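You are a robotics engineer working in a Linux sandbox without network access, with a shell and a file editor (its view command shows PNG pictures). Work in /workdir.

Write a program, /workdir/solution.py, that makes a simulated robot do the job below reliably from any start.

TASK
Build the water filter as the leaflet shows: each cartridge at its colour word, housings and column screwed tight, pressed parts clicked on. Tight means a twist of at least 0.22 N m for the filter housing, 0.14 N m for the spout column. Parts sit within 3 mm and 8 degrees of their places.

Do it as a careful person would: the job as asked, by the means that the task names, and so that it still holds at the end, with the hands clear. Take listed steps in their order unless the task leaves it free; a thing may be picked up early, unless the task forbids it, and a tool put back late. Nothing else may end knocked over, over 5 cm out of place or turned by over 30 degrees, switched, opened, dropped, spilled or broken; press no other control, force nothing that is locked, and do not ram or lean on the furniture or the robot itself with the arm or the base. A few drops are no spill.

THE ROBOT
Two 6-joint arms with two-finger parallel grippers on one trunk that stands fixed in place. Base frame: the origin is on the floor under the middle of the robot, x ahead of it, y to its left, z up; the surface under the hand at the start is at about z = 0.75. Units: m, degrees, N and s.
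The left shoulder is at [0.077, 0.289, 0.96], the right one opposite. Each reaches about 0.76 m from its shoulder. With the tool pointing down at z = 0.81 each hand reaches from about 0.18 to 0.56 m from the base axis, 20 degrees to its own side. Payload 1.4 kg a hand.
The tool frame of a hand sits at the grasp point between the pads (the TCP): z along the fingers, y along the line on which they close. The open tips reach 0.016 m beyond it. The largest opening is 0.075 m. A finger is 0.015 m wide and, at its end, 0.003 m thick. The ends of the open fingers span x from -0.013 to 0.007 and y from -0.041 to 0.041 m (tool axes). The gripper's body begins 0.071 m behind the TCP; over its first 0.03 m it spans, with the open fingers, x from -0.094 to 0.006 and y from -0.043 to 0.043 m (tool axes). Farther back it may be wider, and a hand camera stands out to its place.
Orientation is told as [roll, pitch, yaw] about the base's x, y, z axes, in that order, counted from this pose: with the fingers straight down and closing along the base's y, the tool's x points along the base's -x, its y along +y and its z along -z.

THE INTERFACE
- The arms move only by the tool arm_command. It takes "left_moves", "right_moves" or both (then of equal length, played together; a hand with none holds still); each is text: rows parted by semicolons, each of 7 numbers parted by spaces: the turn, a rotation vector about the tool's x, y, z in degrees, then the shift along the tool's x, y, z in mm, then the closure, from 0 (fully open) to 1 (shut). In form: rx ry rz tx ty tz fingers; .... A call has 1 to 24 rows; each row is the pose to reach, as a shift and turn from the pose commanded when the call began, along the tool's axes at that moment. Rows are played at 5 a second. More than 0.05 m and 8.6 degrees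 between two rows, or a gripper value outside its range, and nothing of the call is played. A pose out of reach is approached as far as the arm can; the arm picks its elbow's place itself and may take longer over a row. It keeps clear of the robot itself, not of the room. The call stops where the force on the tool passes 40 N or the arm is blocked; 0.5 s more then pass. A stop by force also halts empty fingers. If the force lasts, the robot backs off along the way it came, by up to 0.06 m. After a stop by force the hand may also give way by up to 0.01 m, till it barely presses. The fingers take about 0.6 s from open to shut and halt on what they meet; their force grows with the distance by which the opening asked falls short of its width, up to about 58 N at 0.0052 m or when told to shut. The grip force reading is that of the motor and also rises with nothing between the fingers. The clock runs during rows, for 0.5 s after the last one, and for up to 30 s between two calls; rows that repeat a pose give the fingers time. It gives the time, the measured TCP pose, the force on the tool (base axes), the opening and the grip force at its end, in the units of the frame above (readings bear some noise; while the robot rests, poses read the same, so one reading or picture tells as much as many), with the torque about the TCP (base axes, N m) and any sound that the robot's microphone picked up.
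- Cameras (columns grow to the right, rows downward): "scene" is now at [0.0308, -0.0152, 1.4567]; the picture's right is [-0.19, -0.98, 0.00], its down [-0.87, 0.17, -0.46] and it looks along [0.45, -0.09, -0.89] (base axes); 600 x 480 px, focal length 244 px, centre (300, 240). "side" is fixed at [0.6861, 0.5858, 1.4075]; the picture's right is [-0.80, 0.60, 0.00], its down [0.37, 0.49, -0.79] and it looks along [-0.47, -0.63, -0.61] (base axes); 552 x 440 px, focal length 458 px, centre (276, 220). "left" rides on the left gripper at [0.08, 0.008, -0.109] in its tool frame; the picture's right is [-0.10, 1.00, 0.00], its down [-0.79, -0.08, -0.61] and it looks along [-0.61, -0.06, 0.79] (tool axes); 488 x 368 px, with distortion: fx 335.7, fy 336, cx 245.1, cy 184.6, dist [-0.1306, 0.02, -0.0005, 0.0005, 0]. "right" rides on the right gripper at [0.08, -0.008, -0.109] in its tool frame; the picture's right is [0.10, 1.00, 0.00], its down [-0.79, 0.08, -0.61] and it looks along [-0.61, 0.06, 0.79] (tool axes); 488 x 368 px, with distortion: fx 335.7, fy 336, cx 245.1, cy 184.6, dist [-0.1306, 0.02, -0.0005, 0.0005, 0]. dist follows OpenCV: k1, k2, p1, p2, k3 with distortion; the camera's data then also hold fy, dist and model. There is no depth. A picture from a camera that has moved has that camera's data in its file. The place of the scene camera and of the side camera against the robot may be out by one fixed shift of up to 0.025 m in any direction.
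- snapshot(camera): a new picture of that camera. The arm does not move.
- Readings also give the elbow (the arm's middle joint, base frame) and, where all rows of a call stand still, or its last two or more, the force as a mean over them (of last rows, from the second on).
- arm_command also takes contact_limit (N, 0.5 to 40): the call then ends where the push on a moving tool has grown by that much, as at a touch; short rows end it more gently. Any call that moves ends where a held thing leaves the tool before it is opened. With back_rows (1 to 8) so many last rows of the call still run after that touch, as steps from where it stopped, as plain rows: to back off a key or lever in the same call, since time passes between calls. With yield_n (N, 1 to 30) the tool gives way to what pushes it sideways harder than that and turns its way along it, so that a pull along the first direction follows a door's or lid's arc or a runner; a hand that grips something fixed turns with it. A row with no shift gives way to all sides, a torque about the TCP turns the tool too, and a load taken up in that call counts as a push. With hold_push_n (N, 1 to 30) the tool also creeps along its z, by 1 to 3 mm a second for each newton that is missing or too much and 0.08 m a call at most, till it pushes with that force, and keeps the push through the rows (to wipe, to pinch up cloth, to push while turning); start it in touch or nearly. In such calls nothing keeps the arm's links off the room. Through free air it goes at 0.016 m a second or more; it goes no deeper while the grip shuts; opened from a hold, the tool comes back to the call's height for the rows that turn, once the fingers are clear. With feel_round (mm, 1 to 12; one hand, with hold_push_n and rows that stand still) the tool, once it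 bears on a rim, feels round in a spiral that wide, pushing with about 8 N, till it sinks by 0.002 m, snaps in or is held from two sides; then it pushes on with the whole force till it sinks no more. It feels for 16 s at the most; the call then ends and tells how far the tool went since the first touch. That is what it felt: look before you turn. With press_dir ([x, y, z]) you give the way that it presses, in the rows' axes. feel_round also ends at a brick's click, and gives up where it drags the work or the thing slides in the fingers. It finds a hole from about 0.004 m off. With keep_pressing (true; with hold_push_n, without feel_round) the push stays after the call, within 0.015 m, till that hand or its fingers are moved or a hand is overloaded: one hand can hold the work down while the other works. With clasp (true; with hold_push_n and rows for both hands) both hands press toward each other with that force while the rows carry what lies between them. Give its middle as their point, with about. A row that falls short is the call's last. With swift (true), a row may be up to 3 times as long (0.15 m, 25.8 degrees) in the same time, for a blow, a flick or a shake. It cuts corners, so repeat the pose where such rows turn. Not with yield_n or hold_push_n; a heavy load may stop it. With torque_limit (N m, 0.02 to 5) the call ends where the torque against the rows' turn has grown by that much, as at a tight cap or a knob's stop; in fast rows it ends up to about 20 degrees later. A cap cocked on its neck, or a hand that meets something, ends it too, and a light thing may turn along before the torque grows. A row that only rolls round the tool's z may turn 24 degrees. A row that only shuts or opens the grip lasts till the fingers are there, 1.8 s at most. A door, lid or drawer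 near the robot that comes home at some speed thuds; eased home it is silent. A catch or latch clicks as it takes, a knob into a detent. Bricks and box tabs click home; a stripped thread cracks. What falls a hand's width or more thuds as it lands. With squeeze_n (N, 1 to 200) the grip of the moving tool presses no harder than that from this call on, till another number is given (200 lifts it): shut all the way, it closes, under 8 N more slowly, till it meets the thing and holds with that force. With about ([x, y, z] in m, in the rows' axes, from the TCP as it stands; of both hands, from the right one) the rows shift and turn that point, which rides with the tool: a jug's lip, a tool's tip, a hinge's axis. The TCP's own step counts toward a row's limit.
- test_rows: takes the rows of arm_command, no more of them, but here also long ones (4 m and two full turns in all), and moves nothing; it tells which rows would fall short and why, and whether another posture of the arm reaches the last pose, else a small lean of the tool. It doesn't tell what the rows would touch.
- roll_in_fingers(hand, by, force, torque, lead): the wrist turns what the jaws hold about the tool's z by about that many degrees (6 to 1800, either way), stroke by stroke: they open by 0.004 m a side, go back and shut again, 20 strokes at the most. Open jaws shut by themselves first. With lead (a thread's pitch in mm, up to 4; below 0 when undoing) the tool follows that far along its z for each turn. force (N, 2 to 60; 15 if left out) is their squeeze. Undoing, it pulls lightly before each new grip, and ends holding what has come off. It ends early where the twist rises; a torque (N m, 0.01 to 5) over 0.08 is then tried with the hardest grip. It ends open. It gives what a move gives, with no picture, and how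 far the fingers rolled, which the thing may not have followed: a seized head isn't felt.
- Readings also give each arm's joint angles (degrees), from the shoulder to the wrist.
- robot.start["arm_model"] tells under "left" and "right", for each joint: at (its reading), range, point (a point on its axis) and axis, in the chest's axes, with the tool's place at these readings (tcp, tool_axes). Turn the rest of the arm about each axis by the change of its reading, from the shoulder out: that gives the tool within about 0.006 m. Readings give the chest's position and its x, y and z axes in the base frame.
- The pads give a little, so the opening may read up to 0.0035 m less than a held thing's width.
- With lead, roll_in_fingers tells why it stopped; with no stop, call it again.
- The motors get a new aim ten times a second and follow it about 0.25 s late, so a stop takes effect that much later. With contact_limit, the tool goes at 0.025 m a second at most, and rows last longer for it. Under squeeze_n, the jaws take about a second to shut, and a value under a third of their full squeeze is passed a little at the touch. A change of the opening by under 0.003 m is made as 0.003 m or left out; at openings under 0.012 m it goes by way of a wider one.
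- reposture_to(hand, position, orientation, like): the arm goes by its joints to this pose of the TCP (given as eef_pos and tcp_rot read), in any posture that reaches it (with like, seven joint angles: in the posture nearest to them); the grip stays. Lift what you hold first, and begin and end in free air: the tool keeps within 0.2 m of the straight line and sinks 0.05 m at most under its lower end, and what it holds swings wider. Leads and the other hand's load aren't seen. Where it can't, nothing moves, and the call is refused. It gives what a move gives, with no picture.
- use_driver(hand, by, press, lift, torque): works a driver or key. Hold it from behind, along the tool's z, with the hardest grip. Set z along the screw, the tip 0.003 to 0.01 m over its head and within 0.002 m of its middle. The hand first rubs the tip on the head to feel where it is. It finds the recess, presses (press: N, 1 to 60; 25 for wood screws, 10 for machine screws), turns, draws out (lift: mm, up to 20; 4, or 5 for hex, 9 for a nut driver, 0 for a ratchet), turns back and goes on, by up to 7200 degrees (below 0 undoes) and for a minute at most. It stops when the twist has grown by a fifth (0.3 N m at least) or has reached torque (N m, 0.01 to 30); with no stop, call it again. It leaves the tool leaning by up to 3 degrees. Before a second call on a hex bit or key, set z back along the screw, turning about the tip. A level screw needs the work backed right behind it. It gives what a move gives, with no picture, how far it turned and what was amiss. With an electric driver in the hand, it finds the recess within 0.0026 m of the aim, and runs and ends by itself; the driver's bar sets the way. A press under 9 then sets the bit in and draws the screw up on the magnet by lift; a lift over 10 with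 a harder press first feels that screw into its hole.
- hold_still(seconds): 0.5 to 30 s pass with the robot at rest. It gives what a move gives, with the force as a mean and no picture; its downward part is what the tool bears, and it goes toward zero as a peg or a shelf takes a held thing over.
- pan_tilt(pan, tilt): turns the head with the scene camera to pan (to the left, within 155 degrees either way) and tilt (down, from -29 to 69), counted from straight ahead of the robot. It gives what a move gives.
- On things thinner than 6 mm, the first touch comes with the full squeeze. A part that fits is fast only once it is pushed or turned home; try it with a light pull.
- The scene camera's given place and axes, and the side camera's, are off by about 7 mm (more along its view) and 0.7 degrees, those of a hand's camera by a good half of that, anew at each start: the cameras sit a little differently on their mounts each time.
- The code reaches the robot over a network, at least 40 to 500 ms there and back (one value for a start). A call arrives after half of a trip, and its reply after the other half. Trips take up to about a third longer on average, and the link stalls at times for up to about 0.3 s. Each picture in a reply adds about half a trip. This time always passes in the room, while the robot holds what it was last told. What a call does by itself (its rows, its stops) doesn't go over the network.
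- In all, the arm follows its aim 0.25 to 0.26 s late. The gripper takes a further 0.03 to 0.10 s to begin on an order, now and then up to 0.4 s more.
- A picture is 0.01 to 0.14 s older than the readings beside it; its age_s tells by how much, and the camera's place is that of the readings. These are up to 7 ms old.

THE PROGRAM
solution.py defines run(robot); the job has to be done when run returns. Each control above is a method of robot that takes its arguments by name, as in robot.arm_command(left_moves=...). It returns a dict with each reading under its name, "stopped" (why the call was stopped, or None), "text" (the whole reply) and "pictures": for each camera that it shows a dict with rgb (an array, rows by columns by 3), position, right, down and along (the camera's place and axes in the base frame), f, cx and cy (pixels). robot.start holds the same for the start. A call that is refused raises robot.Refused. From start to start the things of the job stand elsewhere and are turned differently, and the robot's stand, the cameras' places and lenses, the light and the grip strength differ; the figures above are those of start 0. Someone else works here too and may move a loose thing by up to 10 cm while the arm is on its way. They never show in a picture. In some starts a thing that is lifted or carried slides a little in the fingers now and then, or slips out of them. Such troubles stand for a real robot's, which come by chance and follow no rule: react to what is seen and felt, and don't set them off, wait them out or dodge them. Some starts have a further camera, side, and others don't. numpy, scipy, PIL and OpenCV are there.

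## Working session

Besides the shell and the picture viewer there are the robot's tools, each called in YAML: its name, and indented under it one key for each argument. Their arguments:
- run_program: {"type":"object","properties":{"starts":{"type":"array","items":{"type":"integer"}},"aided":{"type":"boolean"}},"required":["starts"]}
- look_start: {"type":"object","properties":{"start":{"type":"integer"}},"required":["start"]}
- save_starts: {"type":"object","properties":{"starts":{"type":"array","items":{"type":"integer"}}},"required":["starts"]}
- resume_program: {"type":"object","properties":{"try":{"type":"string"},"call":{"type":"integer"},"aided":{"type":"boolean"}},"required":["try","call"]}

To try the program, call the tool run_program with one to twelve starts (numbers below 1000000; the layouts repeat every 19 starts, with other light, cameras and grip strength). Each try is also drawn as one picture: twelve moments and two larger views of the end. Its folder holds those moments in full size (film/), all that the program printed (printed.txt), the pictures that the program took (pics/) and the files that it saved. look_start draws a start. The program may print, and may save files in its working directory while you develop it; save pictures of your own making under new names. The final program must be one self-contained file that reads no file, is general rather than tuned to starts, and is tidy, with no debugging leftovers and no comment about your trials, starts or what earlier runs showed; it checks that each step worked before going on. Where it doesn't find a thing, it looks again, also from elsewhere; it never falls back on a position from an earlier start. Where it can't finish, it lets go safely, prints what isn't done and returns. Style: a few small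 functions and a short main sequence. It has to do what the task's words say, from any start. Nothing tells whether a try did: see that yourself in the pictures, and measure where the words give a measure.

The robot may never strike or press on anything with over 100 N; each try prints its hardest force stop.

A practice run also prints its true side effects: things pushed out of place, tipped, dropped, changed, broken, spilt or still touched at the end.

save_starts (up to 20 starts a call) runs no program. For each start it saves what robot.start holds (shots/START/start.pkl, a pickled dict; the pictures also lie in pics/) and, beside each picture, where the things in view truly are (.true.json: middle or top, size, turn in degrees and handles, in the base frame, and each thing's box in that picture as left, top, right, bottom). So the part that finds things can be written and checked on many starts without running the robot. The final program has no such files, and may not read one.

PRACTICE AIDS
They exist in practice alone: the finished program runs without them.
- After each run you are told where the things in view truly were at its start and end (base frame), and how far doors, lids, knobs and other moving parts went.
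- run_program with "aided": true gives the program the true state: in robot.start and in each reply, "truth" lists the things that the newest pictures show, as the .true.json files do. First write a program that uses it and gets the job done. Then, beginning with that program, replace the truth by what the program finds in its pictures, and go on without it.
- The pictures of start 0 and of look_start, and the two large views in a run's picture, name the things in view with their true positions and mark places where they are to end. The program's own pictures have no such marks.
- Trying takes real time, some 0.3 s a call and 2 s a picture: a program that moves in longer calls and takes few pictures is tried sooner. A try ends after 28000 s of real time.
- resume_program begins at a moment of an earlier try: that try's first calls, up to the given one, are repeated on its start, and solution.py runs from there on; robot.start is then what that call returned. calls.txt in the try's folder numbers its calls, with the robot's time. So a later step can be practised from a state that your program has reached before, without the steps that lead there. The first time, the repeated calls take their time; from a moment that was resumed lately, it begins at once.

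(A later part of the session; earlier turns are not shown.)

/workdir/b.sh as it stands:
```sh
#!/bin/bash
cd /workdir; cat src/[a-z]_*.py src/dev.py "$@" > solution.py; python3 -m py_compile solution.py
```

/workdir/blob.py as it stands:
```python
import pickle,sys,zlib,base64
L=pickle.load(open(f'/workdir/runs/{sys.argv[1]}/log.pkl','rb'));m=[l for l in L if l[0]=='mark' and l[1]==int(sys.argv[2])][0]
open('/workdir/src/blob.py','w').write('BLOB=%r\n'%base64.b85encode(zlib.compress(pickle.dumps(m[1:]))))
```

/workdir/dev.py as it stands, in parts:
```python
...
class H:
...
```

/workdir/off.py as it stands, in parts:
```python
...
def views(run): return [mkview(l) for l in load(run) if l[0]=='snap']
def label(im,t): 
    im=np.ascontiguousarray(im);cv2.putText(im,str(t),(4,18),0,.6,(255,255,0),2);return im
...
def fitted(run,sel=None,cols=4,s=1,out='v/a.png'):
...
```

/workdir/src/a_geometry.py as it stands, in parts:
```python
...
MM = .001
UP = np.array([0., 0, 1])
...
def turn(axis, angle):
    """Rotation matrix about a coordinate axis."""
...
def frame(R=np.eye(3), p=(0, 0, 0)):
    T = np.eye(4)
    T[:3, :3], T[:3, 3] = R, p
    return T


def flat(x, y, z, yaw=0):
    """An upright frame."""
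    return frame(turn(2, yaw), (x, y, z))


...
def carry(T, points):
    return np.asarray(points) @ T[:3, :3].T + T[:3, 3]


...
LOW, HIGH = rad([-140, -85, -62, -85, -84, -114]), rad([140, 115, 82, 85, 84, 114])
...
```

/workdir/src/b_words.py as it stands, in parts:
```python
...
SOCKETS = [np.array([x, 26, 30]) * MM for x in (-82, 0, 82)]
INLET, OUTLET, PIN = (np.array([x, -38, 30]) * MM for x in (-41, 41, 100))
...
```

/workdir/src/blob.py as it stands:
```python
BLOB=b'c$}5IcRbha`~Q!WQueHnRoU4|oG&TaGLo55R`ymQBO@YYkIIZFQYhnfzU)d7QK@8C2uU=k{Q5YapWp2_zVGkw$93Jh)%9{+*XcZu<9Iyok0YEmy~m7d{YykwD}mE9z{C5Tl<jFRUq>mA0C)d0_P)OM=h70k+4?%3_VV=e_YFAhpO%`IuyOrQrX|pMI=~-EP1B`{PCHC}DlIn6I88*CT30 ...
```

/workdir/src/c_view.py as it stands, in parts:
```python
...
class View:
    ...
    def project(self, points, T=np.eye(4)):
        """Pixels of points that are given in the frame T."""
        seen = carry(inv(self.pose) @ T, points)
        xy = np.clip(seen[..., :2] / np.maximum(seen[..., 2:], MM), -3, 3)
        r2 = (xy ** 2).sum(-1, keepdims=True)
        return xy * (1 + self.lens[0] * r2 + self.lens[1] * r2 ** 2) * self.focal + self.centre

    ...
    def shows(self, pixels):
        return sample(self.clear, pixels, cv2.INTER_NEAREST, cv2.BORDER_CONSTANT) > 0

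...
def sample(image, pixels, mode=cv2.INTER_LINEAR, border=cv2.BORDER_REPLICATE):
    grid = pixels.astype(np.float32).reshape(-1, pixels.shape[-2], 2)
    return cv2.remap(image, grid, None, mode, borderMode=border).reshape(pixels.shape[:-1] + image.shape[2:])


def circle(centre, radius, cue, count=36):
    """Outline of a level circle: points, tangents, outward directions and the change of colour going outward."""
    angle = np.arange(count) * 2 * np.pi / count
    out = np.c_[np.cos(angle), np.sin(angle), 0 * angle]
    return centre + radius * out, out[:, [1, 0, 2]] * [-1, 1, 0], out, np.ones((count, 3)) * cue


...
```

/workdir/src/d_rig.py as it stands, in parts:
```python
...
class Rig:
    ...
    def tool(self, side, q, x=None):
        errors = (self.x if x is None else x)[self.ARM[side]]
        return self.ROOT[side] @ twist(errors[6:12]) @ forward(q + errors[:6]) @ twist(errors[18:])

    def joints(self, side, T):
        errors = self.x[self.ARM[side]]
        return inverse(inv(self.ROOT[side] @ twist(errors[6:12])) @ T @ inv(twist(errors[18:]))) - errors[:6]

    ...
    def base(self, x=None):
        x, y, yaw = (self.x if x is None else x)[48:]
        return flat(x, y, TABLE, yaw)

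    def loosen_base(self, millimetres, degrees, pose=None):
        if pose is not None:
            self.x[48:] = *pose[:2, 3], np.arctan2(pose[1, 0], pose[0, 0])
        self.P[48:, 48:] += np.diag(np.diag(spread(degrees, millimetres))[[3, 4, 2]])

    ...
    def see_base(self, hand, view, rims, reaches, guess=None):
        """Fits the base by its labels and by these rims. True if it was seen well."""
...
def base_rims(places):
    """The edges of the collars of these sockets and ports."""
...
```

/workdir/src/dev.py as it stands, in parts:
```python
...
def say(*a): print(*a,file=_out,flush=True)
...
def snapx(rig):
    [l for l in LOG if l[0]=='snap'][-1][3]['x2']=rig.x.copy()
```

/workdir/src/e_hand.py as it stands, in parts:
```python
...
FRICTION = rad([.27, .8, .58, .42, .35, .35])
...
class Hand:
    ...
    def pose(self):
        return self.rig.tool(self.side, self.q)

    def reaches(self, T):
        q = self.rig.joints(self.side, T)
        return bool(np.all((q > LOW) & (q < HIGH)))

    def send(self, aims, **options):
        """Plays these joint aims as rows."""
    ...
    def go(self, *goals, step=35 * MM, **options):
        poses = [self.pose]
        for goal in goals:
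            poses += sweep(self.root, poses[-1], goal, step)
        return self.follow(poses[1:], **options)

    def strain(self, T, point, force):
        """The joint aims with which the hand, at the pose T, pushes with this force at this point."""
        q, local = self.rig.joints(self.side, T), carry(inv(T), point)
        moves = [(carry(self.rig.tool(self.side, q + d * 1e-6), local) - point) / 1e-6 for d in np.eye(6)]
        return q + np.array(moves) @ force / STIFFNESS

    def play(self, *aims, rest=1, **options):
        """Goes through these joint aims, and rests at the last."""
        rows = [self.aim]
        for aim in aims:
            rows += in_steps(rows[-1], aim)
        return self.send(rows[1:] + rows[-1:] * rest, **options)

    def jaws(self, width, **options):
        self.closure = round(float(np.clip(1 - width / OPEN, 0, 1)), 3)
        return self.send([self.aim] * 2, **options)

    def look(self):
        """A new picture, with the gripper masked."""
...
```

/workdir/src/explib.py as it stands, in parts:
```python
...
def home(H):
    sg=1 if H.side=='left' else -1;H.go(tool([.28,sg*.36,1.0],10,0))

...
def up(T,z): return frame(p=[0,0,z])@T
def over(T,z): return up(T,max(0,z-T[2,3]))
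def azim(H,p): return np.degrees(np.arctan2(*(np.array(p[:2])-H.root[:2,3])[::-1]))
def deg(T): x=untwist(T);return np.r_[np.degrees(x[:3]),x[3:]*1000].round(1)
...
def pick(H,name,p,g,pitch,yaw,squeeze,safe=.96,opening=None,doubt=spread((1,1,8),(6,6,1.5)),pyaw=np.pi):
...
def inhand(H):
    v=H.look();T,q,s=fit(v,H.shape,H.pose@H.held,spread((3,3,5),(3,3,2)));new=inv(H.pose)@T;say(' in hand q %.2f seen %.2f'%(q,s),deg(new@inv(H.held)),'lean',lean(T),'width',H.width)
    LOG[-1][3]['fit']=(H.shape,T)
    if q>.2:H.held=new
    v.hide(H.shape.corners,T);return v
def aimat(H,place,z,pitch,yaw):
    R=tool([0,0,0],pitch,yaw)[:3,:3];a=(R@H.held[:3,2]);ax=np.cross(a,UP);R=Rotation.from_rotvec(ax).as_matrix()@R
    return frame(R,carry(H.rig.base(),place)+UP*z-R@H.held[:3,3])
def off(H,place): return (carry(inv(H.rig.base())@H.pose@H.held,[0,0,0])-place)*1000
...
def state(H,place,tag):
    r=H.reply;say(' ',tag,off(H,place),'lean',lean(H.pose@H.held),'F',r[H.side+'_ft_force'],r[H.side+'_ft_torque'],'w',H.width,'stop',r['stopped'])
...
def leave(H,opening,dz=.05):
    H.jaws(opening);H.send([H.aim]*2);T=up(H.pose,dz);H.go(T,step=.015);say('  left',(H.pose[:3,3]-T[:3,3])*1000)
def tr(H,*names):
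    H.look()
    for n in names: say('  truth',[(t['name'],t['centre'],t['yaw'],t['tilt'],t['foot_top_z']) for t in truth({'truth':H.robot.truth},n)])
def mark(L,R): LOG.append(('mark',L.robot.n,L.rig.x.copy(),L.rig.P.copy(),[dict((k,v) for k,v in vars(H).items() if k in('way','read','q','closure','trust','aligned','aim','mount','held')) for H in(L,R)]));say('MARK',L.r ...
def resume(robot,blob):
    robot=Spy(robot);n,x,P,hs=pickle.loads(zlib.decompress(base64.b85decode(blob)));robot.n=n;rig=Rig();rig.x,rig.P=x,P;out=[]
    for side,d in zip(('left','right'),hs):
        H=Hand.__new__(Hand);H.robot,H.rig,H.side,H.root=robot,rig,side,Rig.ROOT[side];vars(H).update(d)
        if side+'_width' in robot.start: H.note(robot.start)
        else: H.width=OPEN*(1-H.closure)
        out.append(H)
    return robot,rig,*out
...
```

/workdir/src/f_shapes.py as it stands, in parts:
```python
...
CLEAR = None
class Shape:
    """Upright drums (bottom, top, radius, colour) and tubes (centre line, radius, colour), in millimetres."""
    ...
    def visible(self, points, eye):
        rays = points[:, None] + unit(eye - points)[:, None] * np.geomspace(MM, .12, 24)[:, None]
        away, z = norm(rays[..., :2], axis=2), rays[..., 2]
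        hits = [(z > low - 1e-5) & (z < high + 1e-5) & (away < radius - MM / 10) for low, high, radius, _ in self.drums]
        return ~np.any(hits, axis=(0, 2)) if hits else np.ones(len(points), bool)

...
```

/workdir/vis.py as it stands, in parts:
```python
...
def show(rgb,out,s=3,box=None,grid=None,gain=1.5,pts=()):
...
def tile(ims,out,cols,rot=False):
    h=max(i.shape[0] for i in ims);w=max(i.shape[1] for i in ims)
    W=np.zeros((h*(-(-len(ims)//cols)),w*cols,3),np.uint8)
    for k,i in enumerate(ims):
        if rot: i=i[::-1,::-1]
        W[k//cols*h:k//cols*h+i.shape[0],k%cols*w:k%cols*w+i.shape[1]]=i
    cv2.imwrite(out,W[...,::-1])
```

View /workdir/v/a.png

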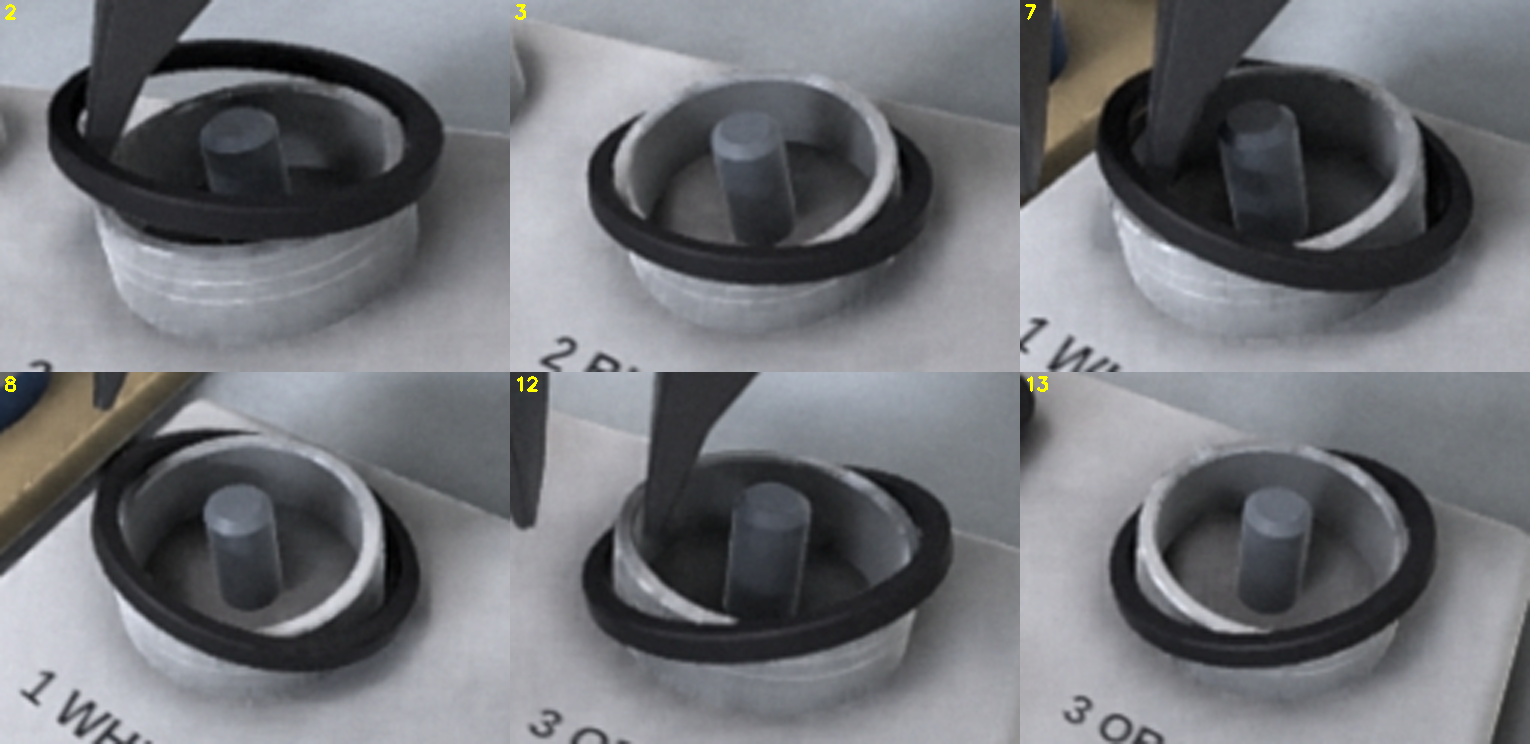

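```bash
cd /workdir && python3 blob.py 009_start4 120 && cat > src/hang.py <<'EOF'
COLLAR=Shape([(0,14,23,CLEAR)])
def hanging(view,seat):
    poses=[np.eye(4)]+[flat(0,0,0,a)@frame(turn(1,-rad(16.5)),np.array([-1,0,7.5])*MM)  for a in rad(np.arange(0,360,15))]
    ring=circle(UP*2.5*MM,26*MM,0,48)[0];out=[]
    for T in poses:
        p=carry(T,ring);px=view.project(p,seat);ok=COLLAR.visible(p,carry(inv(seat),view.pose[:3,3]))&view.shows(px);out.append(sample(view.grey,px)[ok].mean())
    out=np.array(out);k=out.argmin();return (None if k==0 else rad(15*(k-1))),out[0],out[1:].min()
EOF
cat > src/exp5.py <<'EOF'
def lowtip(R): return -(R@np.array([[.007,0,.016],[-.006,0,.016]]).T)[2].min()
def main(robot):
    robot,rig,L,R=resume(robot,BLOB);H=R
    for k,path in((2,((24,24),(24,17),(24.5,13),(28,12),(28,6),(27.5,-1))),(1,((26.5,24),(26.5,17),(26.5,8),(26.5,-3))),(0,((24,24),(24,17),(24.5,13),(28,12),(28,6),(27.5,-1)))):
        c=carry(rig.base(),SOCKETS[k]);H.closure=1;H.go(tool(c+[0,0,.06],20,azim(H,c)))
        v=H.look();rig.loosen_base(1,.4);say(rig.see_base(H,v,base_rims([INLET,OUTLET]),(8,4,2)));seat=rig.base()@frame(p=SOCKETS[k]);a,s0,s1=hanging(v,seat);say('hang',a and np.degrees(a),s0,s1)
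        d=seat[:3,:3]@[np.cos(a),np.sin(a),0];yaw=np.degrees(np.arctan2(d[1],d[0]))+90;yaw=azim(H,c)+(yaw-azim(H,c)+90)%180-90
        def at(r,z,pit):
            Rm=tool([0,0,0],pit,yaw)[:3,:3];return frame(Rm,seat[:3,3]+d*r*MM+UP*z*MM-Rm@[.007,0,.016])
        pit=[p for p in range(10,60,5) if H.reaches(at(25,40,p))][0];say('yaw',yaw,'pit',pit)
        H.go(at(24,36,pit))
        for r,z in path:
            H.go(at(r,z,pit),step=.004,free=z>20);tip=carry(H.pose,[.007,0,.016])-seat[:3,3];say('  ',r,z,tip@d*1000,tip[2]*1000,H.reply['right_ft_force'])
        H.look();H.go(at(28,45,pit),step=.01);tr(H,'seal');say(hanging(H.look(),seat));mark(L,R)
EOF
./b.sh src/blob.py src/explib.py src/hang.py src/exp5.py
```

```text
(no output)
```

resume_program:
  try: "009_start4"
  call: 120
  aided: true

```text
start 4: the program ran to its end; ended at 242 s after 37 calls; force stops 0; side effects: none; picture: runs/010_start4/film.png
truly, at the start (base frame, m): filter base middle [0.45, -0.04, 0.776], turned -90.0 degrees; housing seal middle [0.505, -0.245, 0.763], turned -90.0 degrees; sediment cartridge middle [0.39, 0.289, 0.808], turned -13.0 degrees; cartridge cap middle [0.305, 0.345, 0.761], turned -90.0 degrees; housing seal middle [0.505, -0.335, 0.763], turned -90.0 degrees; carbon cartridge middle [0.4, 0.165, 0.808], turned -90.0 degrees; cartridge cap middle [0.305, 0.255, 0.761], turned -90.0 degrees; housing seal middle [0.505, -0.425, 0.763], turned -90.0 degrees; mineral cartridge middle [0.4, 0.345, 0.808], turned -90.0 degrees; cartridge cap middle [0.305, 0.165, 0.761], turned -90.0 degrees; inlet strainer middle [0.305, -0.235, 0.764], turned -90.0 degrees; flow limiter middle [0.4, -0.235, 0.764], turned -90.0 degrees; filter housing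 middle [0.623, 0.341, 0.816], turned 94.0 degrees; filter housing middle [0.5, 0.255, 0.82], turned -90.0 degrees; filter housing middle [0.5, 0.165, 0.82], turned -90.0 degrees; inlet elbow middle [0.313, -0.3, 0.772], turned -90.0 degrees
truly, at the end (base frame, m): filter base middle [0.45, -0.04, 0.776], turned -90.0 degrees; housing seal middle [0.475, 0.041, 0.792], turned -64.0 degrees; sediment cartridge middle [0.39, 0.289, 0.808], turned -13.0 degrees; cartridge cap middle [0.305, 0.345, 0.761], turned -90.0 degrees; housing seal middle [0.473, -0.04, 0.791], turned -56.0 degrees; carbon cartridge middle [0.4, 0.165, 0.808], turned -90.0 degrees; cartridge cap middle [0.305, 0.255, 0.761], turned -90.0 degrees; housing seal middle [0.473, -0.122, 0.791], turned -55.0 degrees; mineral cartridge middle [0.4, 0.345, 0.808], turned -90.0 degrees; cartridge cap middle [0.305, 0.165, 0.761], turned -90.0 degrees; inlet strainer middle [0.305, -0.234, 0.764], turned -90.0 degrees; flow limiter middle [0.4, -0.233, 0.764], turned -90.0 degrees; filter housing middle [0.623, 0.341, 0.816], turned 94.0 degrees; filter housing middle [0.5, 0.255, 0.82], turned -90.0 degrees; filter housing middle [0.5, 0.165, 0.82], turned -90.0 degrees; inlet elbow middle [0.313, -0.299, 0.772], turned -90.0 degrees
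```

```bash
cd /workdir && cut -c1-290 runs/010_start4/dev.txt | sed 's/housing seal//g' && python3 -c "
from off import *
V=views('010_start4')
def crop(k,S):
    v=V[k];u,w=v.project(SOCKETS[S]+UP*.01,v.rig.base()).astype(int);return label(show(v.raw,None,2.2,box=(max(u-95,0),max(w-70,0),u+95,w+70),gain=220/np.percentile(v.raw,97))[::-1,::-1],k)
tile([crop(*a) for a in((1,2),(5,1),(9,0),(2,2),(6,1),(10,0)) if a[0]<len(V)],'v/a.png',3)
"
```

```text
True
hang 0.0 4.1347427 3.635629
yaw 0.3325361466508241 pit 10
   24 24 24.324872622354768 25.27889449967158 [0.1, -1.0, 1.1]
   24 17 24.450037063566516 17.20851879691343 [0.1, 0.1, 0.5]
   24.5 13 25.717560128857826 15.02383631465609 [0.5, 0.1, 1.4]
   28 12 28.28511551615946 11.770213024290378 [0.5, 0.9, 0.5]
   28 6 28.03151508463387 10.965064030617588 [-0.8, -0.5, 2.7]
   27.5 -1 27.89380421955446 6.069029884291588 [-0.7, 1.2, 3.2]
  truth [('', [0.475, 0.041, 0.792], -61.0, 20, [0.776, 0.807]), ('', [0.474, -0.04, 0.79], -55.0, 17, [0.777, 0.804]), ('', [0.473, -0.122, 0.79], -55.0, 17, [0.778, 0.802])]
(np.float64(4.4505895925855405), np.float32(4.237717), np.float32(3.688632))
MARK 133
True
hang 255.00000000000003 4.2574387 3.6982865
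yaw 75.455729093044 pit 10
   26.5 24 27.13604645801588 23.119448758960324 [1.1, 0.4, 0.2]
   26.5 17 26.546114129668982 18.695981996920242 [-1.1, -0.3, 1.3]
   26.5 8 28.28757014680039 8.178372058677553 [0.3, -0.4, 1.2]
   26.5 -3 27.074118188394078 4.506572402387832 [-0.3, 0.6, 3.5]
  truth [('', [0.475, 0.041, 0.792], -61.0, 20, [0.776, 0.807]), ('', [0.473, -0.04, 0.791], -56.0, 18, [0.779, 0.802]), ('', [0.473, -0.122, 0.791], -55.0, 17, [0.779, 0.802])]
(np.float64(0.0), np.float32(4.016532), np.float32(3.6738422))
MARK 144
False
hang 255.00000000000003 4.4044743 3.9349518
yaw 75.45572909304397 pit 15
   24 24 25.461837894707664 22.65698272175598 [0.9, 0.2, 0.5]
   24 17 26.545763944556025 16.863878523365017 [0.2, 0.4, 0.9]
   24.5 13 27.169483382616008 10.828095629548006 [0.3, 1.0, -0.2]
   28 12 28.788564838175958 8.547681384314497 [3.3, 1.7, -0.5]
   28 6 28.086742877715714 7.614562249699808 [0.6, -0.3, 0.1]
   27.5 -1 29.934269124144667 -0.3500656098980315 [-1.0, -0.7, 0.1]
  truth [('', [0.475, 0.041, 0.792], -64.0, 20, [0.776, 0.807]), ('', [0.473, -0.04, 0.791], -56.0, 18, [0.779, 0.802]), ('', [0.473, -0.122, 0.791], -55.0, 17, [0.779, 0.802])]
(np.float64(4.71238898038469), np.float32(4.168227), np.float32(3.6407406))
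MARK 157
```

View /workdir/v/a.png

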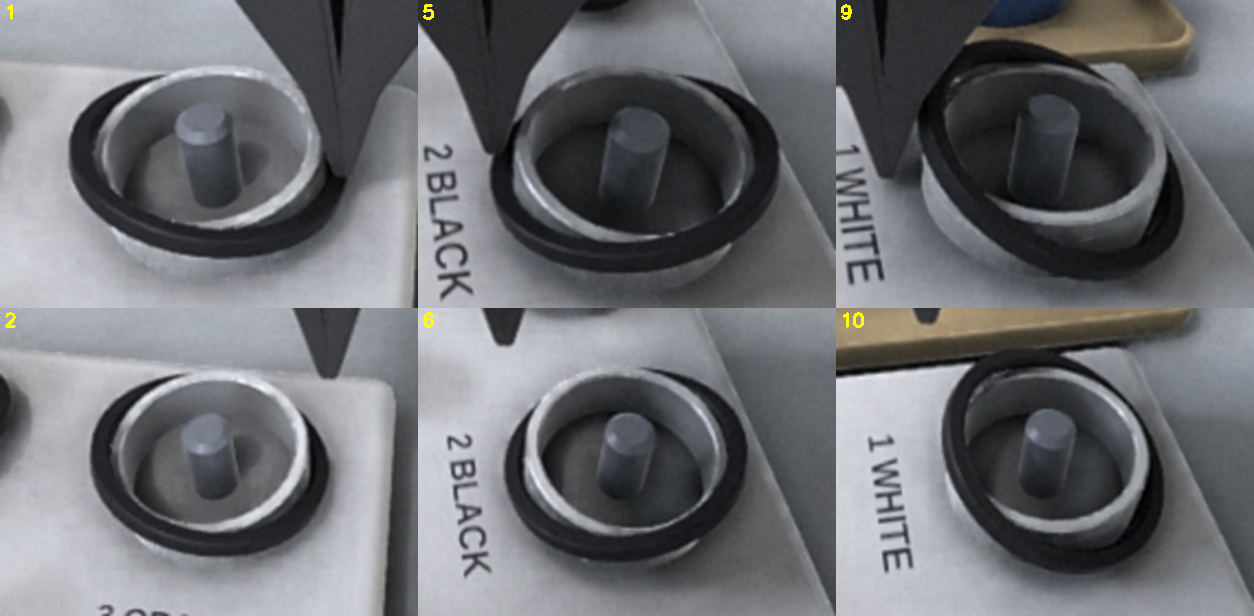

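```bash
cd /workdir && python3 blob.py 010_start4 157 && cat > src/exp6.py <<'EOF'
def main(robot):
    robot,rig,L,R=resume(robot,BLOB);H=R
    for k,mode in((2,'B'),(1,'A'),(0,'B')):
        c=carry(rig.base(),SOCKETS[k]);H.closure=.72;H.go(tool(c+[0,0,.065],20,azim(H,c)))
        v=H.look();rig.loosen_base(1,.4);say(rig.see_base(H,v,base_rims([INLET,OUTLET]),(8,4,2)));seat=rig.base()@frame(p=SOCKETS[k]);a,s0,s1=hanging(v,seat);say('hang',a and np.degrees(a),s0,s1)
        d=-seat[:3,:3]@[np.cos(a),np.sin(a),0];yaw=np.degrees(np.arctan2(d[1],d[0]))+90;yaw=azim(H,c)+(yaw-azim(H,c)+90)%180-90
        def at(r,z,pit):
            Rm=tool([0,0,0],pit,yaw)[:3,:3];return frame(Rm,seat[:3,3]+d*r*MM+UP*z*MM-Rm@[.002,0,.016])
        pit=[p for p in range(0,60,5) if H.reaches(at(25,30,p))][0];say('yaw',yaw,'pit',pit)
        def go(r,z):
            H.go(at(r,z,pit),step=.003,free=z>20);tip=carry(H.pose,[.002,0,.016])-seat[:3,3];say('  ',r,z,tip@d*1000,tip[2]*1000,H.reply['right_ft_force'],H.width)
        if mode=='B':
            H.go(at(22.5,30,pit));go(22.5,0);H.jaws(0,squeeze_n=3);H.send([H.aim]*4);H.look();go(22.5,9);H.look();go(22.5,-1);H.look();H.jaws(.021)
        else:
            H.closure=0;H.go(at(-4,30,pit));go(-4,0);go(-15,0);H.look();go(-15,9);H.look();go(-15,-1);H.look();go(-4,1)
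        H.go(up(H.pose,.045),step=.01);tr(H,'seal');mark(L,R)
EOF
./b.sh src/blob.py src/explib.py src/hang.py src/exp6.py
```

```text
(no output)
```

resume_program:
  try: "010_start4"
  call: 157
  aided: true

```text
start 4: the program ran to its end; ended at 309 s after 41 calls; force stops 0; side effects: none; picture: runs/011_start4/film.png
truly, at the start (base frame, m): filter base middle [0.45, -0.04, 0.776], turned -90.0 degrees; housing seal middle [0.505, -0.245, 0.763], turned -90.0 degrees; sediment cartridge middle [0.39, 0.289, 0.808], turned -13.0 degrees; cartridge cap middle [0.305, 0.345, 0.761], turned -90.0 degrees; housing seal middle [0.505, -0.335, 0.763], turned -90.0 degrees; carbon cartridge middle [0.4, 0.165, 0.808], turned -90.0 degrees; cartridge cap middle [0.305, 0.255, 0.761], turned -90.0 degrees; housing seal middle [0.505, -0.425, 0.763], turned -90.0 degrees; mineral cartridge middle [0.4, 0.345, 0.808], turned -90.0 degrees; cartridge cap middle [0.305, 0.165, 0.761], turned -90.0 degrees; inlet strainer middle [0.305, -0.235, 0.764], turned -90.0 degrees; flow limiter middle [0.4, -0.235, 0.764], turned -90.0 degrees; filter housing middle [0.623, 0.341, 0.816], turned 94.0 degrees; filter housing middle [0.5, 0.255, 0.82], turned -90.0 degrees; filter housing middle [0.5, 0.165, 0.82], turned -90.0 degrees; inlet elbow middle [0.313, -0.3, 0.772], turned -90.0 degrees
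truly, at the end (base frame, m): filter base middle [0.45, -0.04, 0.776], turned -90.0 degrees; housing seal middle [0.472, 0.042, 0.782], turned -63.0 degrees; sediment cartridge middle [0.39, 0.289, 0.808], turned -13.0 degrees; cartridge cap middle [0.305, 0.345, 0.761], turned -90.0 degrees; housing seal middle [0.473, -0.041, 0.782], turned -56.0 degrees; carbon cartridge middle [0.4, 0.165, 0.808], turned -90.0 degrees; cartridge cap middle [0.305, 0.255, 0.761], turned -90.0 degrees; housing seal middle [0.472, -0.122, 0.782], turned -55.0 degrees; mineral cartridge middle [0.4, 0.345, 0.808], turned -90.0 degrees; cartridge cap middle [0.305, 0.165, 0.761], turned -90.0 degrees; inlet strainer middle [0.305, -0.234, 0.764], turned -90.0 degrees; flow limiter middle [0.4, -0.233, 0.764], turned -90.0 degrees; filter housing middle [0.623, 0.341, 0.816], turned 94.0 degrees; filter housing middle [0.5, 0.255, 0.82], turned -90.0 degrees; filter housing middle [0.5, 0.165, 0.82], turned -90.0 degrees; inlet elbow middle [0.313, -0.299, 0.772], turned -90.0 degrees
```

```bash
cd /workdir && cut -c1-290 runs/011_start4/dev.txt | sed 's/housing seal//g' && python3 -c "
from off import *
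V=views('011_start4')
def crop(k,S):
    v=V[k];u,w=v.project(SOCKETS[S]+UP*.01,v.rig.base()).astype(int);return label(show(v.raw,None,1.7,box=(max(u-105,0),max(w-75,0),u+105,w+75),gain=220/np.percentile(v.raw,97))[::-1,::-1],k)
tile([crop(k,2-k//5) for k in range(len(V))],'v/a.png',5)
"
```

```text
True
hang 239.99999999999997 4.1217313 3.5514321
yaw 60.28304037461095 pit 0
   22.5 0 21.147676058188544 -1.6914482519485574 [-2.6, -0.7, 0.8] 0.021
   #162 257s arm_command {'squeeze_n': 3}  
   22.5 9 21.358409075425268 4.394323410904288 [-1.9, -0.8, -3.6] 0.0078
   22.5 -1 20.71773052501579 3.4795999070478256 [1.6, 0.4, 2.0] 0.0083
  truth [('', [0.474, 0.041, 0.79], -63.0, 17, [0.777, 0.804]), ('', [0.473, -0.04, 0.79], -56.0, 16, [0.778, 0.802]), ('', [0.472, -0.122, 0.782], -55.0, 0, [0.78, 0.785])]
MARK 171
True
hang 29.999999999999996 4.0688314 3.7375555
yaw 30.375644690478666 pit 5
   -4 0 -2.6569909205735316 -1.3076764891506443 [-2.2, -1.1, 0.4] 0.075
   -15 0 -10.572447766299808 -0.6237720694159954 [2.0, 2.4, 0.3] 0.075
   -15 9 -12.771638824786628 9.87985664787705 [-0.1, 0.5, -0.3] 0.075
   -15 -1 -12.692646799301972 2.499208819123022 [2.6, 1.6, 6.7] 0.075
   -4 1 -1.837725365442505 2.775871293627885 [-2.3, -1.5, 0.1] 0.075
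  truth [('', [0.474, 0.041, 0.79], -63.0, 17, [0.777, 0.804]), ('', [0.473, -0.04, 0.79], -57.0, 15, [0.779, 0.801]), ('', [0.472, -0.122, 0.782], -55.0, 0, [0.78, 0.785])]
MARK 184
False
hang 239.99999999999997 4.259134 3.6585252
yaw 60.37564469047862 pit 20
   22.5 0 23.190033742389225 0.49088531755991927 [0.4, -0.7, 3.0] 0.021
   #189 300s arm_command {'squeeze_n': 3}  
   22.5 9 23.046546098161294 2.6628314712703327 [-0.1, -0.2, -4.9] 0.0075
   22.5 -1 23.306208182134522 1.4669770673630955 [-0.6, 0.8, 1.5] 0.0075
  truth [('', [0.472, 0.042, 0.782], -63.0, 0, [0.78, 0.785]), ('', [0.473, -0.041, 0.782], -56.0, 0, [0.78, 0.785]), ('', [0.472, -0.122, 0.782], -55.0, 0, [0.78, 0.785])]
MARK 198
```

View /workdir/v/a.png

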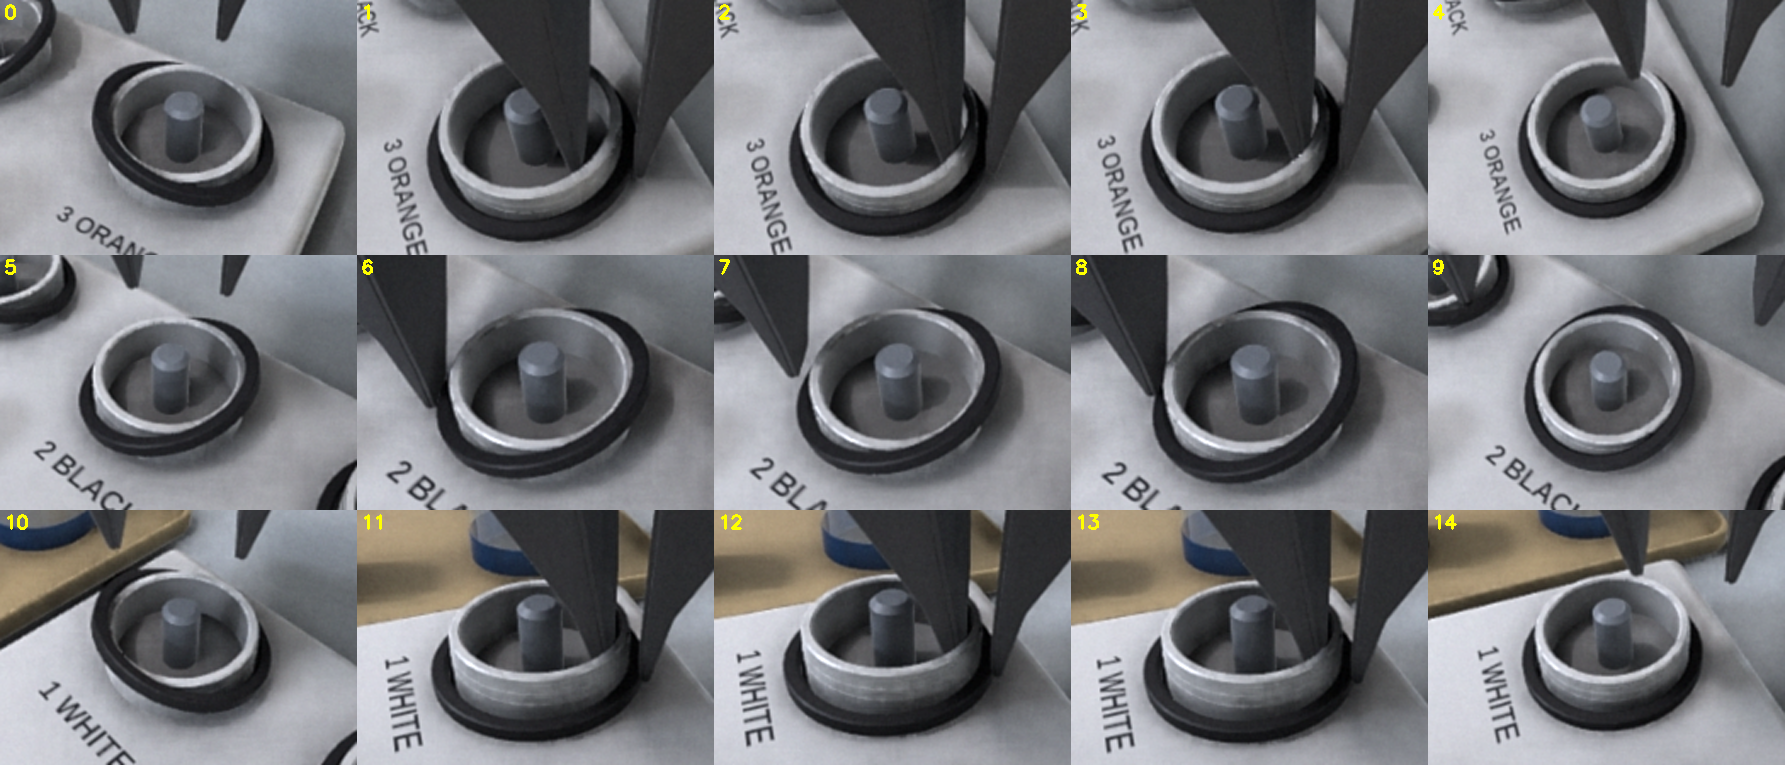

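```bash
cd /workdir
python3 blob.py 011_start4 198 && cat >> src/explib.py <<'EOF'
def push(H,T,place,n,rest=4):
    p=carry(H.pose@H.held,[0,0,0]);T=T.copy();T[2,3]+=p[2]-carry(T@H.held,[0,0,0])[2]
    return H.play(H.strain(T,carry(T@H.held,[0,0,0]),-UP*n)+FRICTION*np.sign(H.rig.joints(H.side,up(T,-.01))-H.rig.joints(H.side,T))*(n>0),rest=rest)
def pecks(H,S,entry,depth,pit,yaw,offs):
    for o in offs:
        d=inv(H.rig.base())[:3,:3]@turn(2,rad(yaw))@np.array([o[0],o[1],0])*MM
        H.go(aimat(H,S+d,entry+.012,pit,yaw));H.go(aimat(H,S+d,entry+.003,pit,yaw),step=.004);e=off(H,S)
        H.go(aimat(H,S+d,entry-depth,pit,yaw),step=.002,free=False);state(H,S,f'peck {o} {e}')
        if o is not offs[-1]: H.go(up(H.pose,.01),free=False)
def hover(H,S,z,pit,yaw,safe,rims):
    T=aimat(H,S,z+.012,pit,yaw);H.go(over(H.pose,safe),over(T,safe),T);H.rig.loosen_base(1,.4);b0=H.rig.base();v=inhand(H);ok=H.rig.see_base(H,v,rims,(8,4,2));snapx(H.rig);say(' base',ok,deg(inv(b0)@H.rig.base()),'off',off(H,S))
EOF
cat > src/exp7.py <<'EOF'
def main(robot):
    robot,rig,L,R=resume(robot,BLOB);H=R;P=base_rims([INLET,OUTLET])
    c=carry(rig.base(),SOCKETS[1]);H.closure=.1;T=tool(c+[-.003,0,.023],15,10);H.go(up(T,.04));H.go(T,step=.008);H.jaws(0,squeeze_n=30);H.send([H.aim]*4);say('w',H.width);T=H.pose
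    for dx in(.03,.06,.11): H.go(frame(p=[-dx,0,0])@T,step=.01,free=False);say(dx,deg(H.pose@inv(T)),(H.pose[:3,3]-T[:3,3])*1000,H.reply['right_ft_force'])
    B=H.pose@inv(T)@rig.base();H.play(H.q);H.jaws(.07);H.go(up(H.pose,.08));rig.loosen_base(10,4,B);v=H.look();say(rig.see_base(H,v,P,(12,5,3,2)),rig.x[48:]*1000);tr(H,'base');home(R);mark(L,R)
    H=L;S=SOCKETS[1];yaw=azim(H,carry(rig.base(),S));pit=20
    p=(.4,.165,.754);pick(H,'black cartridge',p,.07,pit,azim(H,p),30,opening=.06);hover(H,S,.02,pit,yaw,.93,P)
    pecks(H,S,.0192,.014,pit,yaw,[(0,3.5),(0,2.5),(-2.5,0),(0,1.5),(0,0)]);T=aimat(H,S,0,pit,yaw);H.go(up(T,-.002),free=False)
    for n in(5,0): push(H,T,S,n);state(H,S,f'push {n}')
    leave(H,.06,.06);tr(H,'carbon');mark(L,R)
    p=(.305,.165,.754);pick(H,'cap',p,.011,pit,azim(H,p),30,opening=.045);hover(H,S,.108,pit,yaw,.95,P)
    pecks(H,S,.108,.008,pit,yaw,[(0,3.5),(0,2.5),(-2.5,0),(0,1.5),(0,0)]);T=aimat(H,S,0,pit,yaw)
    for n in(3,6,10,15,22,0): push(H,T,S,n);state(H,S,f'push {n}')
    inhand(H);leave(H,.045,.04);tr(H,'carbon','cap');mark(L,R)
    p=(.5,.165,.754);pit=20;pick(H,'housing',p,.127,pit,azim(H,p),40,opening=.06,safe=1);hover(H,S,.116,pit,yaw,1.04,P);mark(L,R)
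    for z in(.1,.06,.025,.012,.004,0): H.go(aimat(H,S,z,pit,yaw),step=.008,free=z>.02);state(H,S,z)
    T=aimat(H,S,0,pit,yaw)
    for n in(5,0): push(H,T,S,n);state(H,S,f'push {n}')
    inhand(H);leave(H,.06,.04);tr(H,'filter housing','base');mark(L,R)
EOF
./b.sh src/blob.py src/explib.py src/exp7.py
```

```text
(no output)
```

resume_program:
  try: "011_start4"
  call: 198
  aided: true

```text
start 4: the program ran to its end; ended at 492 s after 115 calls; force stops 0; side effects: none; picture: runs/012_start4/film.png
truly, at the start (base frame, m): filter base middle [0.45, -0.04, 0.776], turned -90.0 degrees; housing seal middle [0.505, -0.245, 0.763], turned -90.0 degrees; sediment cartridge middle [0.39, 0.289, 0.808], turned -13.0 degrees; cartridge cap middle [0.305, 0.345, 0.761], turned -90.0 degrees; housing seal middle [0.505, -0.335, 0.763], turned -90.0 degrees; carbon cartridge middle [0.4, 0.165, 0.808], turned -90.0 degrees; cartridge cap middle [0.305, 0.255, 0.761], turned -90.0 degrees; housing seal middle [0.505, -0.425, 0.763], turned -90.0 degrees; mineral cartridge middle [0.4, 0.345, 0.808], turned -90.0 degrees; cartridge cap middle [0.305, 0.165, 0.761], turned -90.0 degrees; inlet strainer middle [0.305, -0.235, 0.764], turned -90.0 degrees; flow limiter middle [0.4, -0.235, 0.764], turned -90.0 degrees; filter housing middle [0.623, 0.341, 0.816], turned 94.0 degrees; filter housing middle [0.5, 0.255, 0.82], turned -90.0 degrees; filter housing middle [0.5, 0.165, 0.82], turned -90.0 degrees; inlet elbow middle [0.313, -0.3, 0.772], turned -90.0 degrees
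truly, at the end (base frame, m): filter base middle [0.392, -0.039, 0.776], turned -100.0 degrees; housing seal middle [0.428, 0.038, 0.782], turned -73.0 degrees; sediment cartridge middle [0.39, 0.289, 0.808], turned -13.0 degrees; cartridge cap middle [0.305, 0.345, 0.761], turned -90.0 degrees; housing seal middle [0.415, -0.043, 0.782], turned -66.0 degrees; carbon cartridge middle [0.415, -0.042, 0.834], turned -103.0 degrees; cartridge cap middle [0.305, 0.255, 0.761], turned -90.0 degrees; housing seal middle [0.401, -0.123, 0.782], turned -64.0 degrees; mineral cartridge middle [0.4, 0.345, 0.808], turned -90.0 degrees; cartridge cap middle [0.412, -0.043, 0.891], turned -102.0 degrees; inlet strainer middle [0.305, -0.234, 0.764], turned -90.0 degrees; flow limiter middle [0.4, -0.233, 0.764], turned -90.0 degrees; filter housing middle [0.623, 0.341, 0.816], turned 94.0 degrees; filter housing middle [0.5, 0.255, 0.82], turned -90.0 degrees; filter housing middle [0.522, 0.199, 0.784], turned -40.0 degrees; inlet elbow middle [0.313, -0.299, 0.772], turned -90.0 degrees
```

```bash
cd /workdir && cut -c1-260 runs/012_start4/dev.txt | sed 's/stop None//g' && python3 -c "
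from off import *
print(fitted('012_start4',None,5,.7))
"
```

```text
   #201 316s arm_command {'squeeze_n': 30}  
w 0.0451
0.03 [  0.6  -5.4   0.5  73.    5.3 -39.6] [-4.12  1.08  0.54] [7.8, 1.2, -3.7]
0.06 [  1.2  -7.7  -1.8  93.4  28.8 -53.8] [-19.9   -1.81   0.53] [9.4, 0.2, -4.0]
0.11 [  1.   -8.3  -3.9  58.4  40.8 -57.1] [-66.88  -1.26   1.11] [8.7, 0.0, -5.6]
False [  388.18   -37.11 -1631.41]
  truth [('filter base', [0.392, -0.039, 0.776], -100.0, 0, [0.75, 0.801])]
MARK 211
black cartridge seen 0.5742468514641709 0.8953488372093024 [ 0.03  1.8  -1.34] [ 0.1 -0.4]
 at grasp [-1.33  0.97 -0.99]
   #217 344s arm_command {'squeeze_n': 30}  
 width 0.0371 25.8
 in hand q 0.53 seen 0.45 [-0.1  0.3  0.  -0.6  0.2 -0.6] lean [ 0.2 -0.4] width 0.0371
 in hand q 0.47 seen 0.47 [-0.1  0.1  0.  -0.  -0.1  0.2] lean [ 0.5 -0.2] width 0.0371
 base False [ 0.  0. -0.  0.  0.  0.] off [-1.14 -0.82 33.26]
  peck (0, 3.5) [-2.24  3.88 23.54] [-1.64  3.32 19.44] lean [-0.3  0.2] F [0.1, 0.3, 8.7] [0.08, 0.09, 0.03] w 0.0371 
  peck (0, 2.5) [-1.21  2.68 22.7 ] [-1.31  1.85 19.15] lean [-0.4  0.4] F [-1.1, 0.5, 9.7] [0.08, 0.12, 0.0] w 0.0371 
  peck (-2.5, 0) [-1.79 -3.   19.98] [-2.03 -2.31 19.39] lean [-0. -0.] F [-0.4, -0.7, 8.7] [0.08, 0.1, -0.01] w 0.0371 
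  peck (0, 1.5) [-2.05 -1.21 21.54] [-0.89  0.87 18.97] lean [ 0.1 -0.1] F [0.1, 0.1, 8.2] [0.06, 0.07, 0.04] w 0.0371 
  peck (0, 0) [-0.41 -0.93 20.95] [2.16 2.47 9.1 ] lean [-0.4  0.3] F [0.9, 0.1, 0.2] [-0.03, 0.05, -0.01] w 0.0371 
  push 5 [ 2.58  1.04 -1.8 ] lean [-0.2  0.3] F [-1.7, 0.2, 4.5] [0.01, 0.04, -0.05] w 0.0371 
  push 0 [ 2.61  2.07 -0.18] lean [-0.3  0.5] F [-0.2, 0.2, -1.3] [-0.01, 0.01, 0.0] w 0.0371 
  left [ 2.61 -0.92  2.12]
  truth [('carbon cartridge', [0.415, -0.042, 0.834], -112.0, 0, [0.78, 0.888])]
MARK 248
cap seen 0.5938838456943922 1.0 [-1.68  1.61 -0.71] [-0.   0.1]
 at grasp [-1.92  0.94 -1.22]
   #254 404s arm_command {'squeeze_n': 30}  
 width 0.0221 31.0
 in hand q 0.53 seen 0.50 [ 0.5 -0.3 -0.1 -0.4 -0.2  1.4] lean [-0.9  1. ] width 0.0221
 in hand q 0.52 seen 0.50 [-0.4  0.2  0.1 -0.7 -0.2  0.9] lean [-0.6  0.1] width 0.0221
 base False [ 0.  0. -0.  0.  0.  0.] off [ -0.72   2.79 127.21]
  peck (0, 3.5) [ -3.46   2.03 107.5 ] [  0.36   6.78 105.88] lean [-0.7  0.7] F [1.6, -2.2, 5.4] [0.01, 0.02, 0.0] w 0.0221 
  peck (0, 2.5) [ -1.58  -0.22 107.36] [  2.71   4.72 105.34] lean [-0.7  0.9] F [-0.5, 1.0, 3.0] [-0.06, 0.02, -0.01] w 0.0221 
  peck (-2.5, 0) [ -1.72  -1.51 111.18] [ -0.16   0.22 105.73] lean [-0.4  0.4] F [1.7, -1.4, 2.6] [0.04, 0.0, 0.0] w 0.0221 
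  peck (0, 1.5) [ -1.66  -0.06 109.04] [  0.3    3.09 105.74] lean [-0.5  0.5] F [0.9, -1.8, 2.3] [-0.02, 0.05, -0.02] w 0.0221 
  peck (0, 0) [ -1.72  -1.49 108.45] [  2.29   1.84 105.6 ] lean [-0.5  0.3] F [-0.2, -0.4, 6.4] [0.0, 0.01, -0.03] w 0.0221 
  push 3 [  0.78  -0.16 104.68] lean [-0.2  0.1] F [-0.6, 0.7, 6.5] [-0.03, 0.02, -0.01] w 0.0221 
  push 6 [ -0.78  -1.55 103.97] lean [ 0.  -0.3] F [0.4, -0.3, 9.7] [-0.1, -0.04, -0.02] w 0.0221 
  push 10 [ -1.44  -1.64 102.96] lean [ 0.2 -0.4] F [-0.9, 1.5, 11.5] [-0.1, -0.07, -0.02] w 0.0221 
  push 15 [ -1.14  -2.78 101.73] lean [ 0.3 -0.5] F [-0.1, 0.3, 18.9] [-0.13, -0.1, -0.01] w 0.0221 
  push 22 [-4.71 -6.61 93.36] lean [ 1.4 -1.7] F [-0.6, -0.1, 22.9] [-0.03, -0.07, -0.02] w 0.0221 
  push 0 [-1.86 -2.85 99.65] lean [ 0.3 -0.5] F [0.8, -1.0, 4.9] [0.07, 0.07, 0.02] w 0.0222 
 in hand q 0.28 seen 0.48 [ 0.9 -2.1 -0.3 -0.5  0.1 -1.5] lean [-0.5  1.7] width 0.0222
  left [ 1.26  0.2  -2.29]
  truth [('carbon cartridge', [0.416, -0.043, 0.834], -112.0, 0, [0.78, 0.888])]
  truth [('cartridge cap', [0.305, 0.345, 0.761], -90.0, 0, [0.754, 0.768]), ('cartridge cap', [0.305, 0.255, 0.761], -90.0, 0, [0.754, 0.768]), ('cartridge cap', [0.409, -0.036, 0.892], -111.0, 27, [0.878, 0.905])]
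MARK 289
housing seen 0.554790078542268 0.6027397260273972 [ 0.98  0.69 -1.93] [ 0.2 -0.1]
 at grasp [0.91 0.91 3.87]
   #295 465s arm_command {'squeeze_n': 40}  
 width 0.0328 31.9
 in hand q 0.50 seen 0.50 [ 0.   0.8  0.  -1.5  0.1  0.2] lean [ 1.1 -0.2] width 0.0328
 in hand q 0.50 seen 0.51 [ 0.   0.3 -0.  -0.3 -0.3  0.4] lean [ 5.3 -6.7] width 0.0328
 base False [ 0.  0. -0.  0.  0.  0.] off [-28.66 -18.65  65.78]
MARK 300
  0.1 [-22.47 -16.99  88.01] lean [ 3.1 -3.8] F [1.1, 0.9, -2.4] [0.24, 0.1, 0.03] w 0.0328 
  0.06 [-10.33  -3.78  63.39] lean [ 0.6 -1.5] F [1.7, 1.6, 2.4] [0.36, 0.1, 0.01] w 0.033 
  0.025 [-1.94  6.81 35.  ] lean [-1.1 -0.1] F [0.6, 2.5, 3.0] [0.27, 0.11, 0.05] w 0.0328 
  0.012 [-1.5   5.51 24.09] lean [-1.1 -0. ] F [-0.4, 3.6, 5.6] [0.3, 0.1, -0.02] w 0.0328 
  0.004 [ 1.96  9.29 21.95] lean [-1.7  0.4] F [-0.5, 6.5, 8.1] [0.29, 0.14, -0.04] w 0.0328 
  0 [ 5.86 14.12 20.86] lean [-2.3  1. ] F [-0.8, 6.1, 9.7] [0.26, 0.19, -0.04] w 0.0328 
  push 5 [ 4.45 12.76 21.44] lean [-2.2  0.9] F [-1.5, 6.2, 3.1] [0.18, 0.0, 0.01] w 0.0328 
  push 0 [ 6.82 15.06 24.61] lean [-2.5  1.3] F [-2.8, 6.1, 2.1] [0.21, 0.0, -0.04] w 0.0328 
 in hand q 0.11 seen 0.53 [-0.  -0.8  0.   3.4 -0.7 -0.4] lean [-3.1  1.9] width 0.0328
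  left [ 16.64 -18.43   3.99]
  truth [('filter housing', [0.623, 0.341, 0.816], 94.0, 0, [0.75, 0.883]), ('filter housing', [0.5, 0.255, 0.82], -90.0, 0, [0.754, 0.887]), ('filter housing', [0.522, 0.199, 0.784], -40.0, 95, [0.748, 0.821])]
  truth [('filter base', [0.392, -0.039, 0.776], -100.0, 0, [0.75, 0.801])]
MARK 313
16
```

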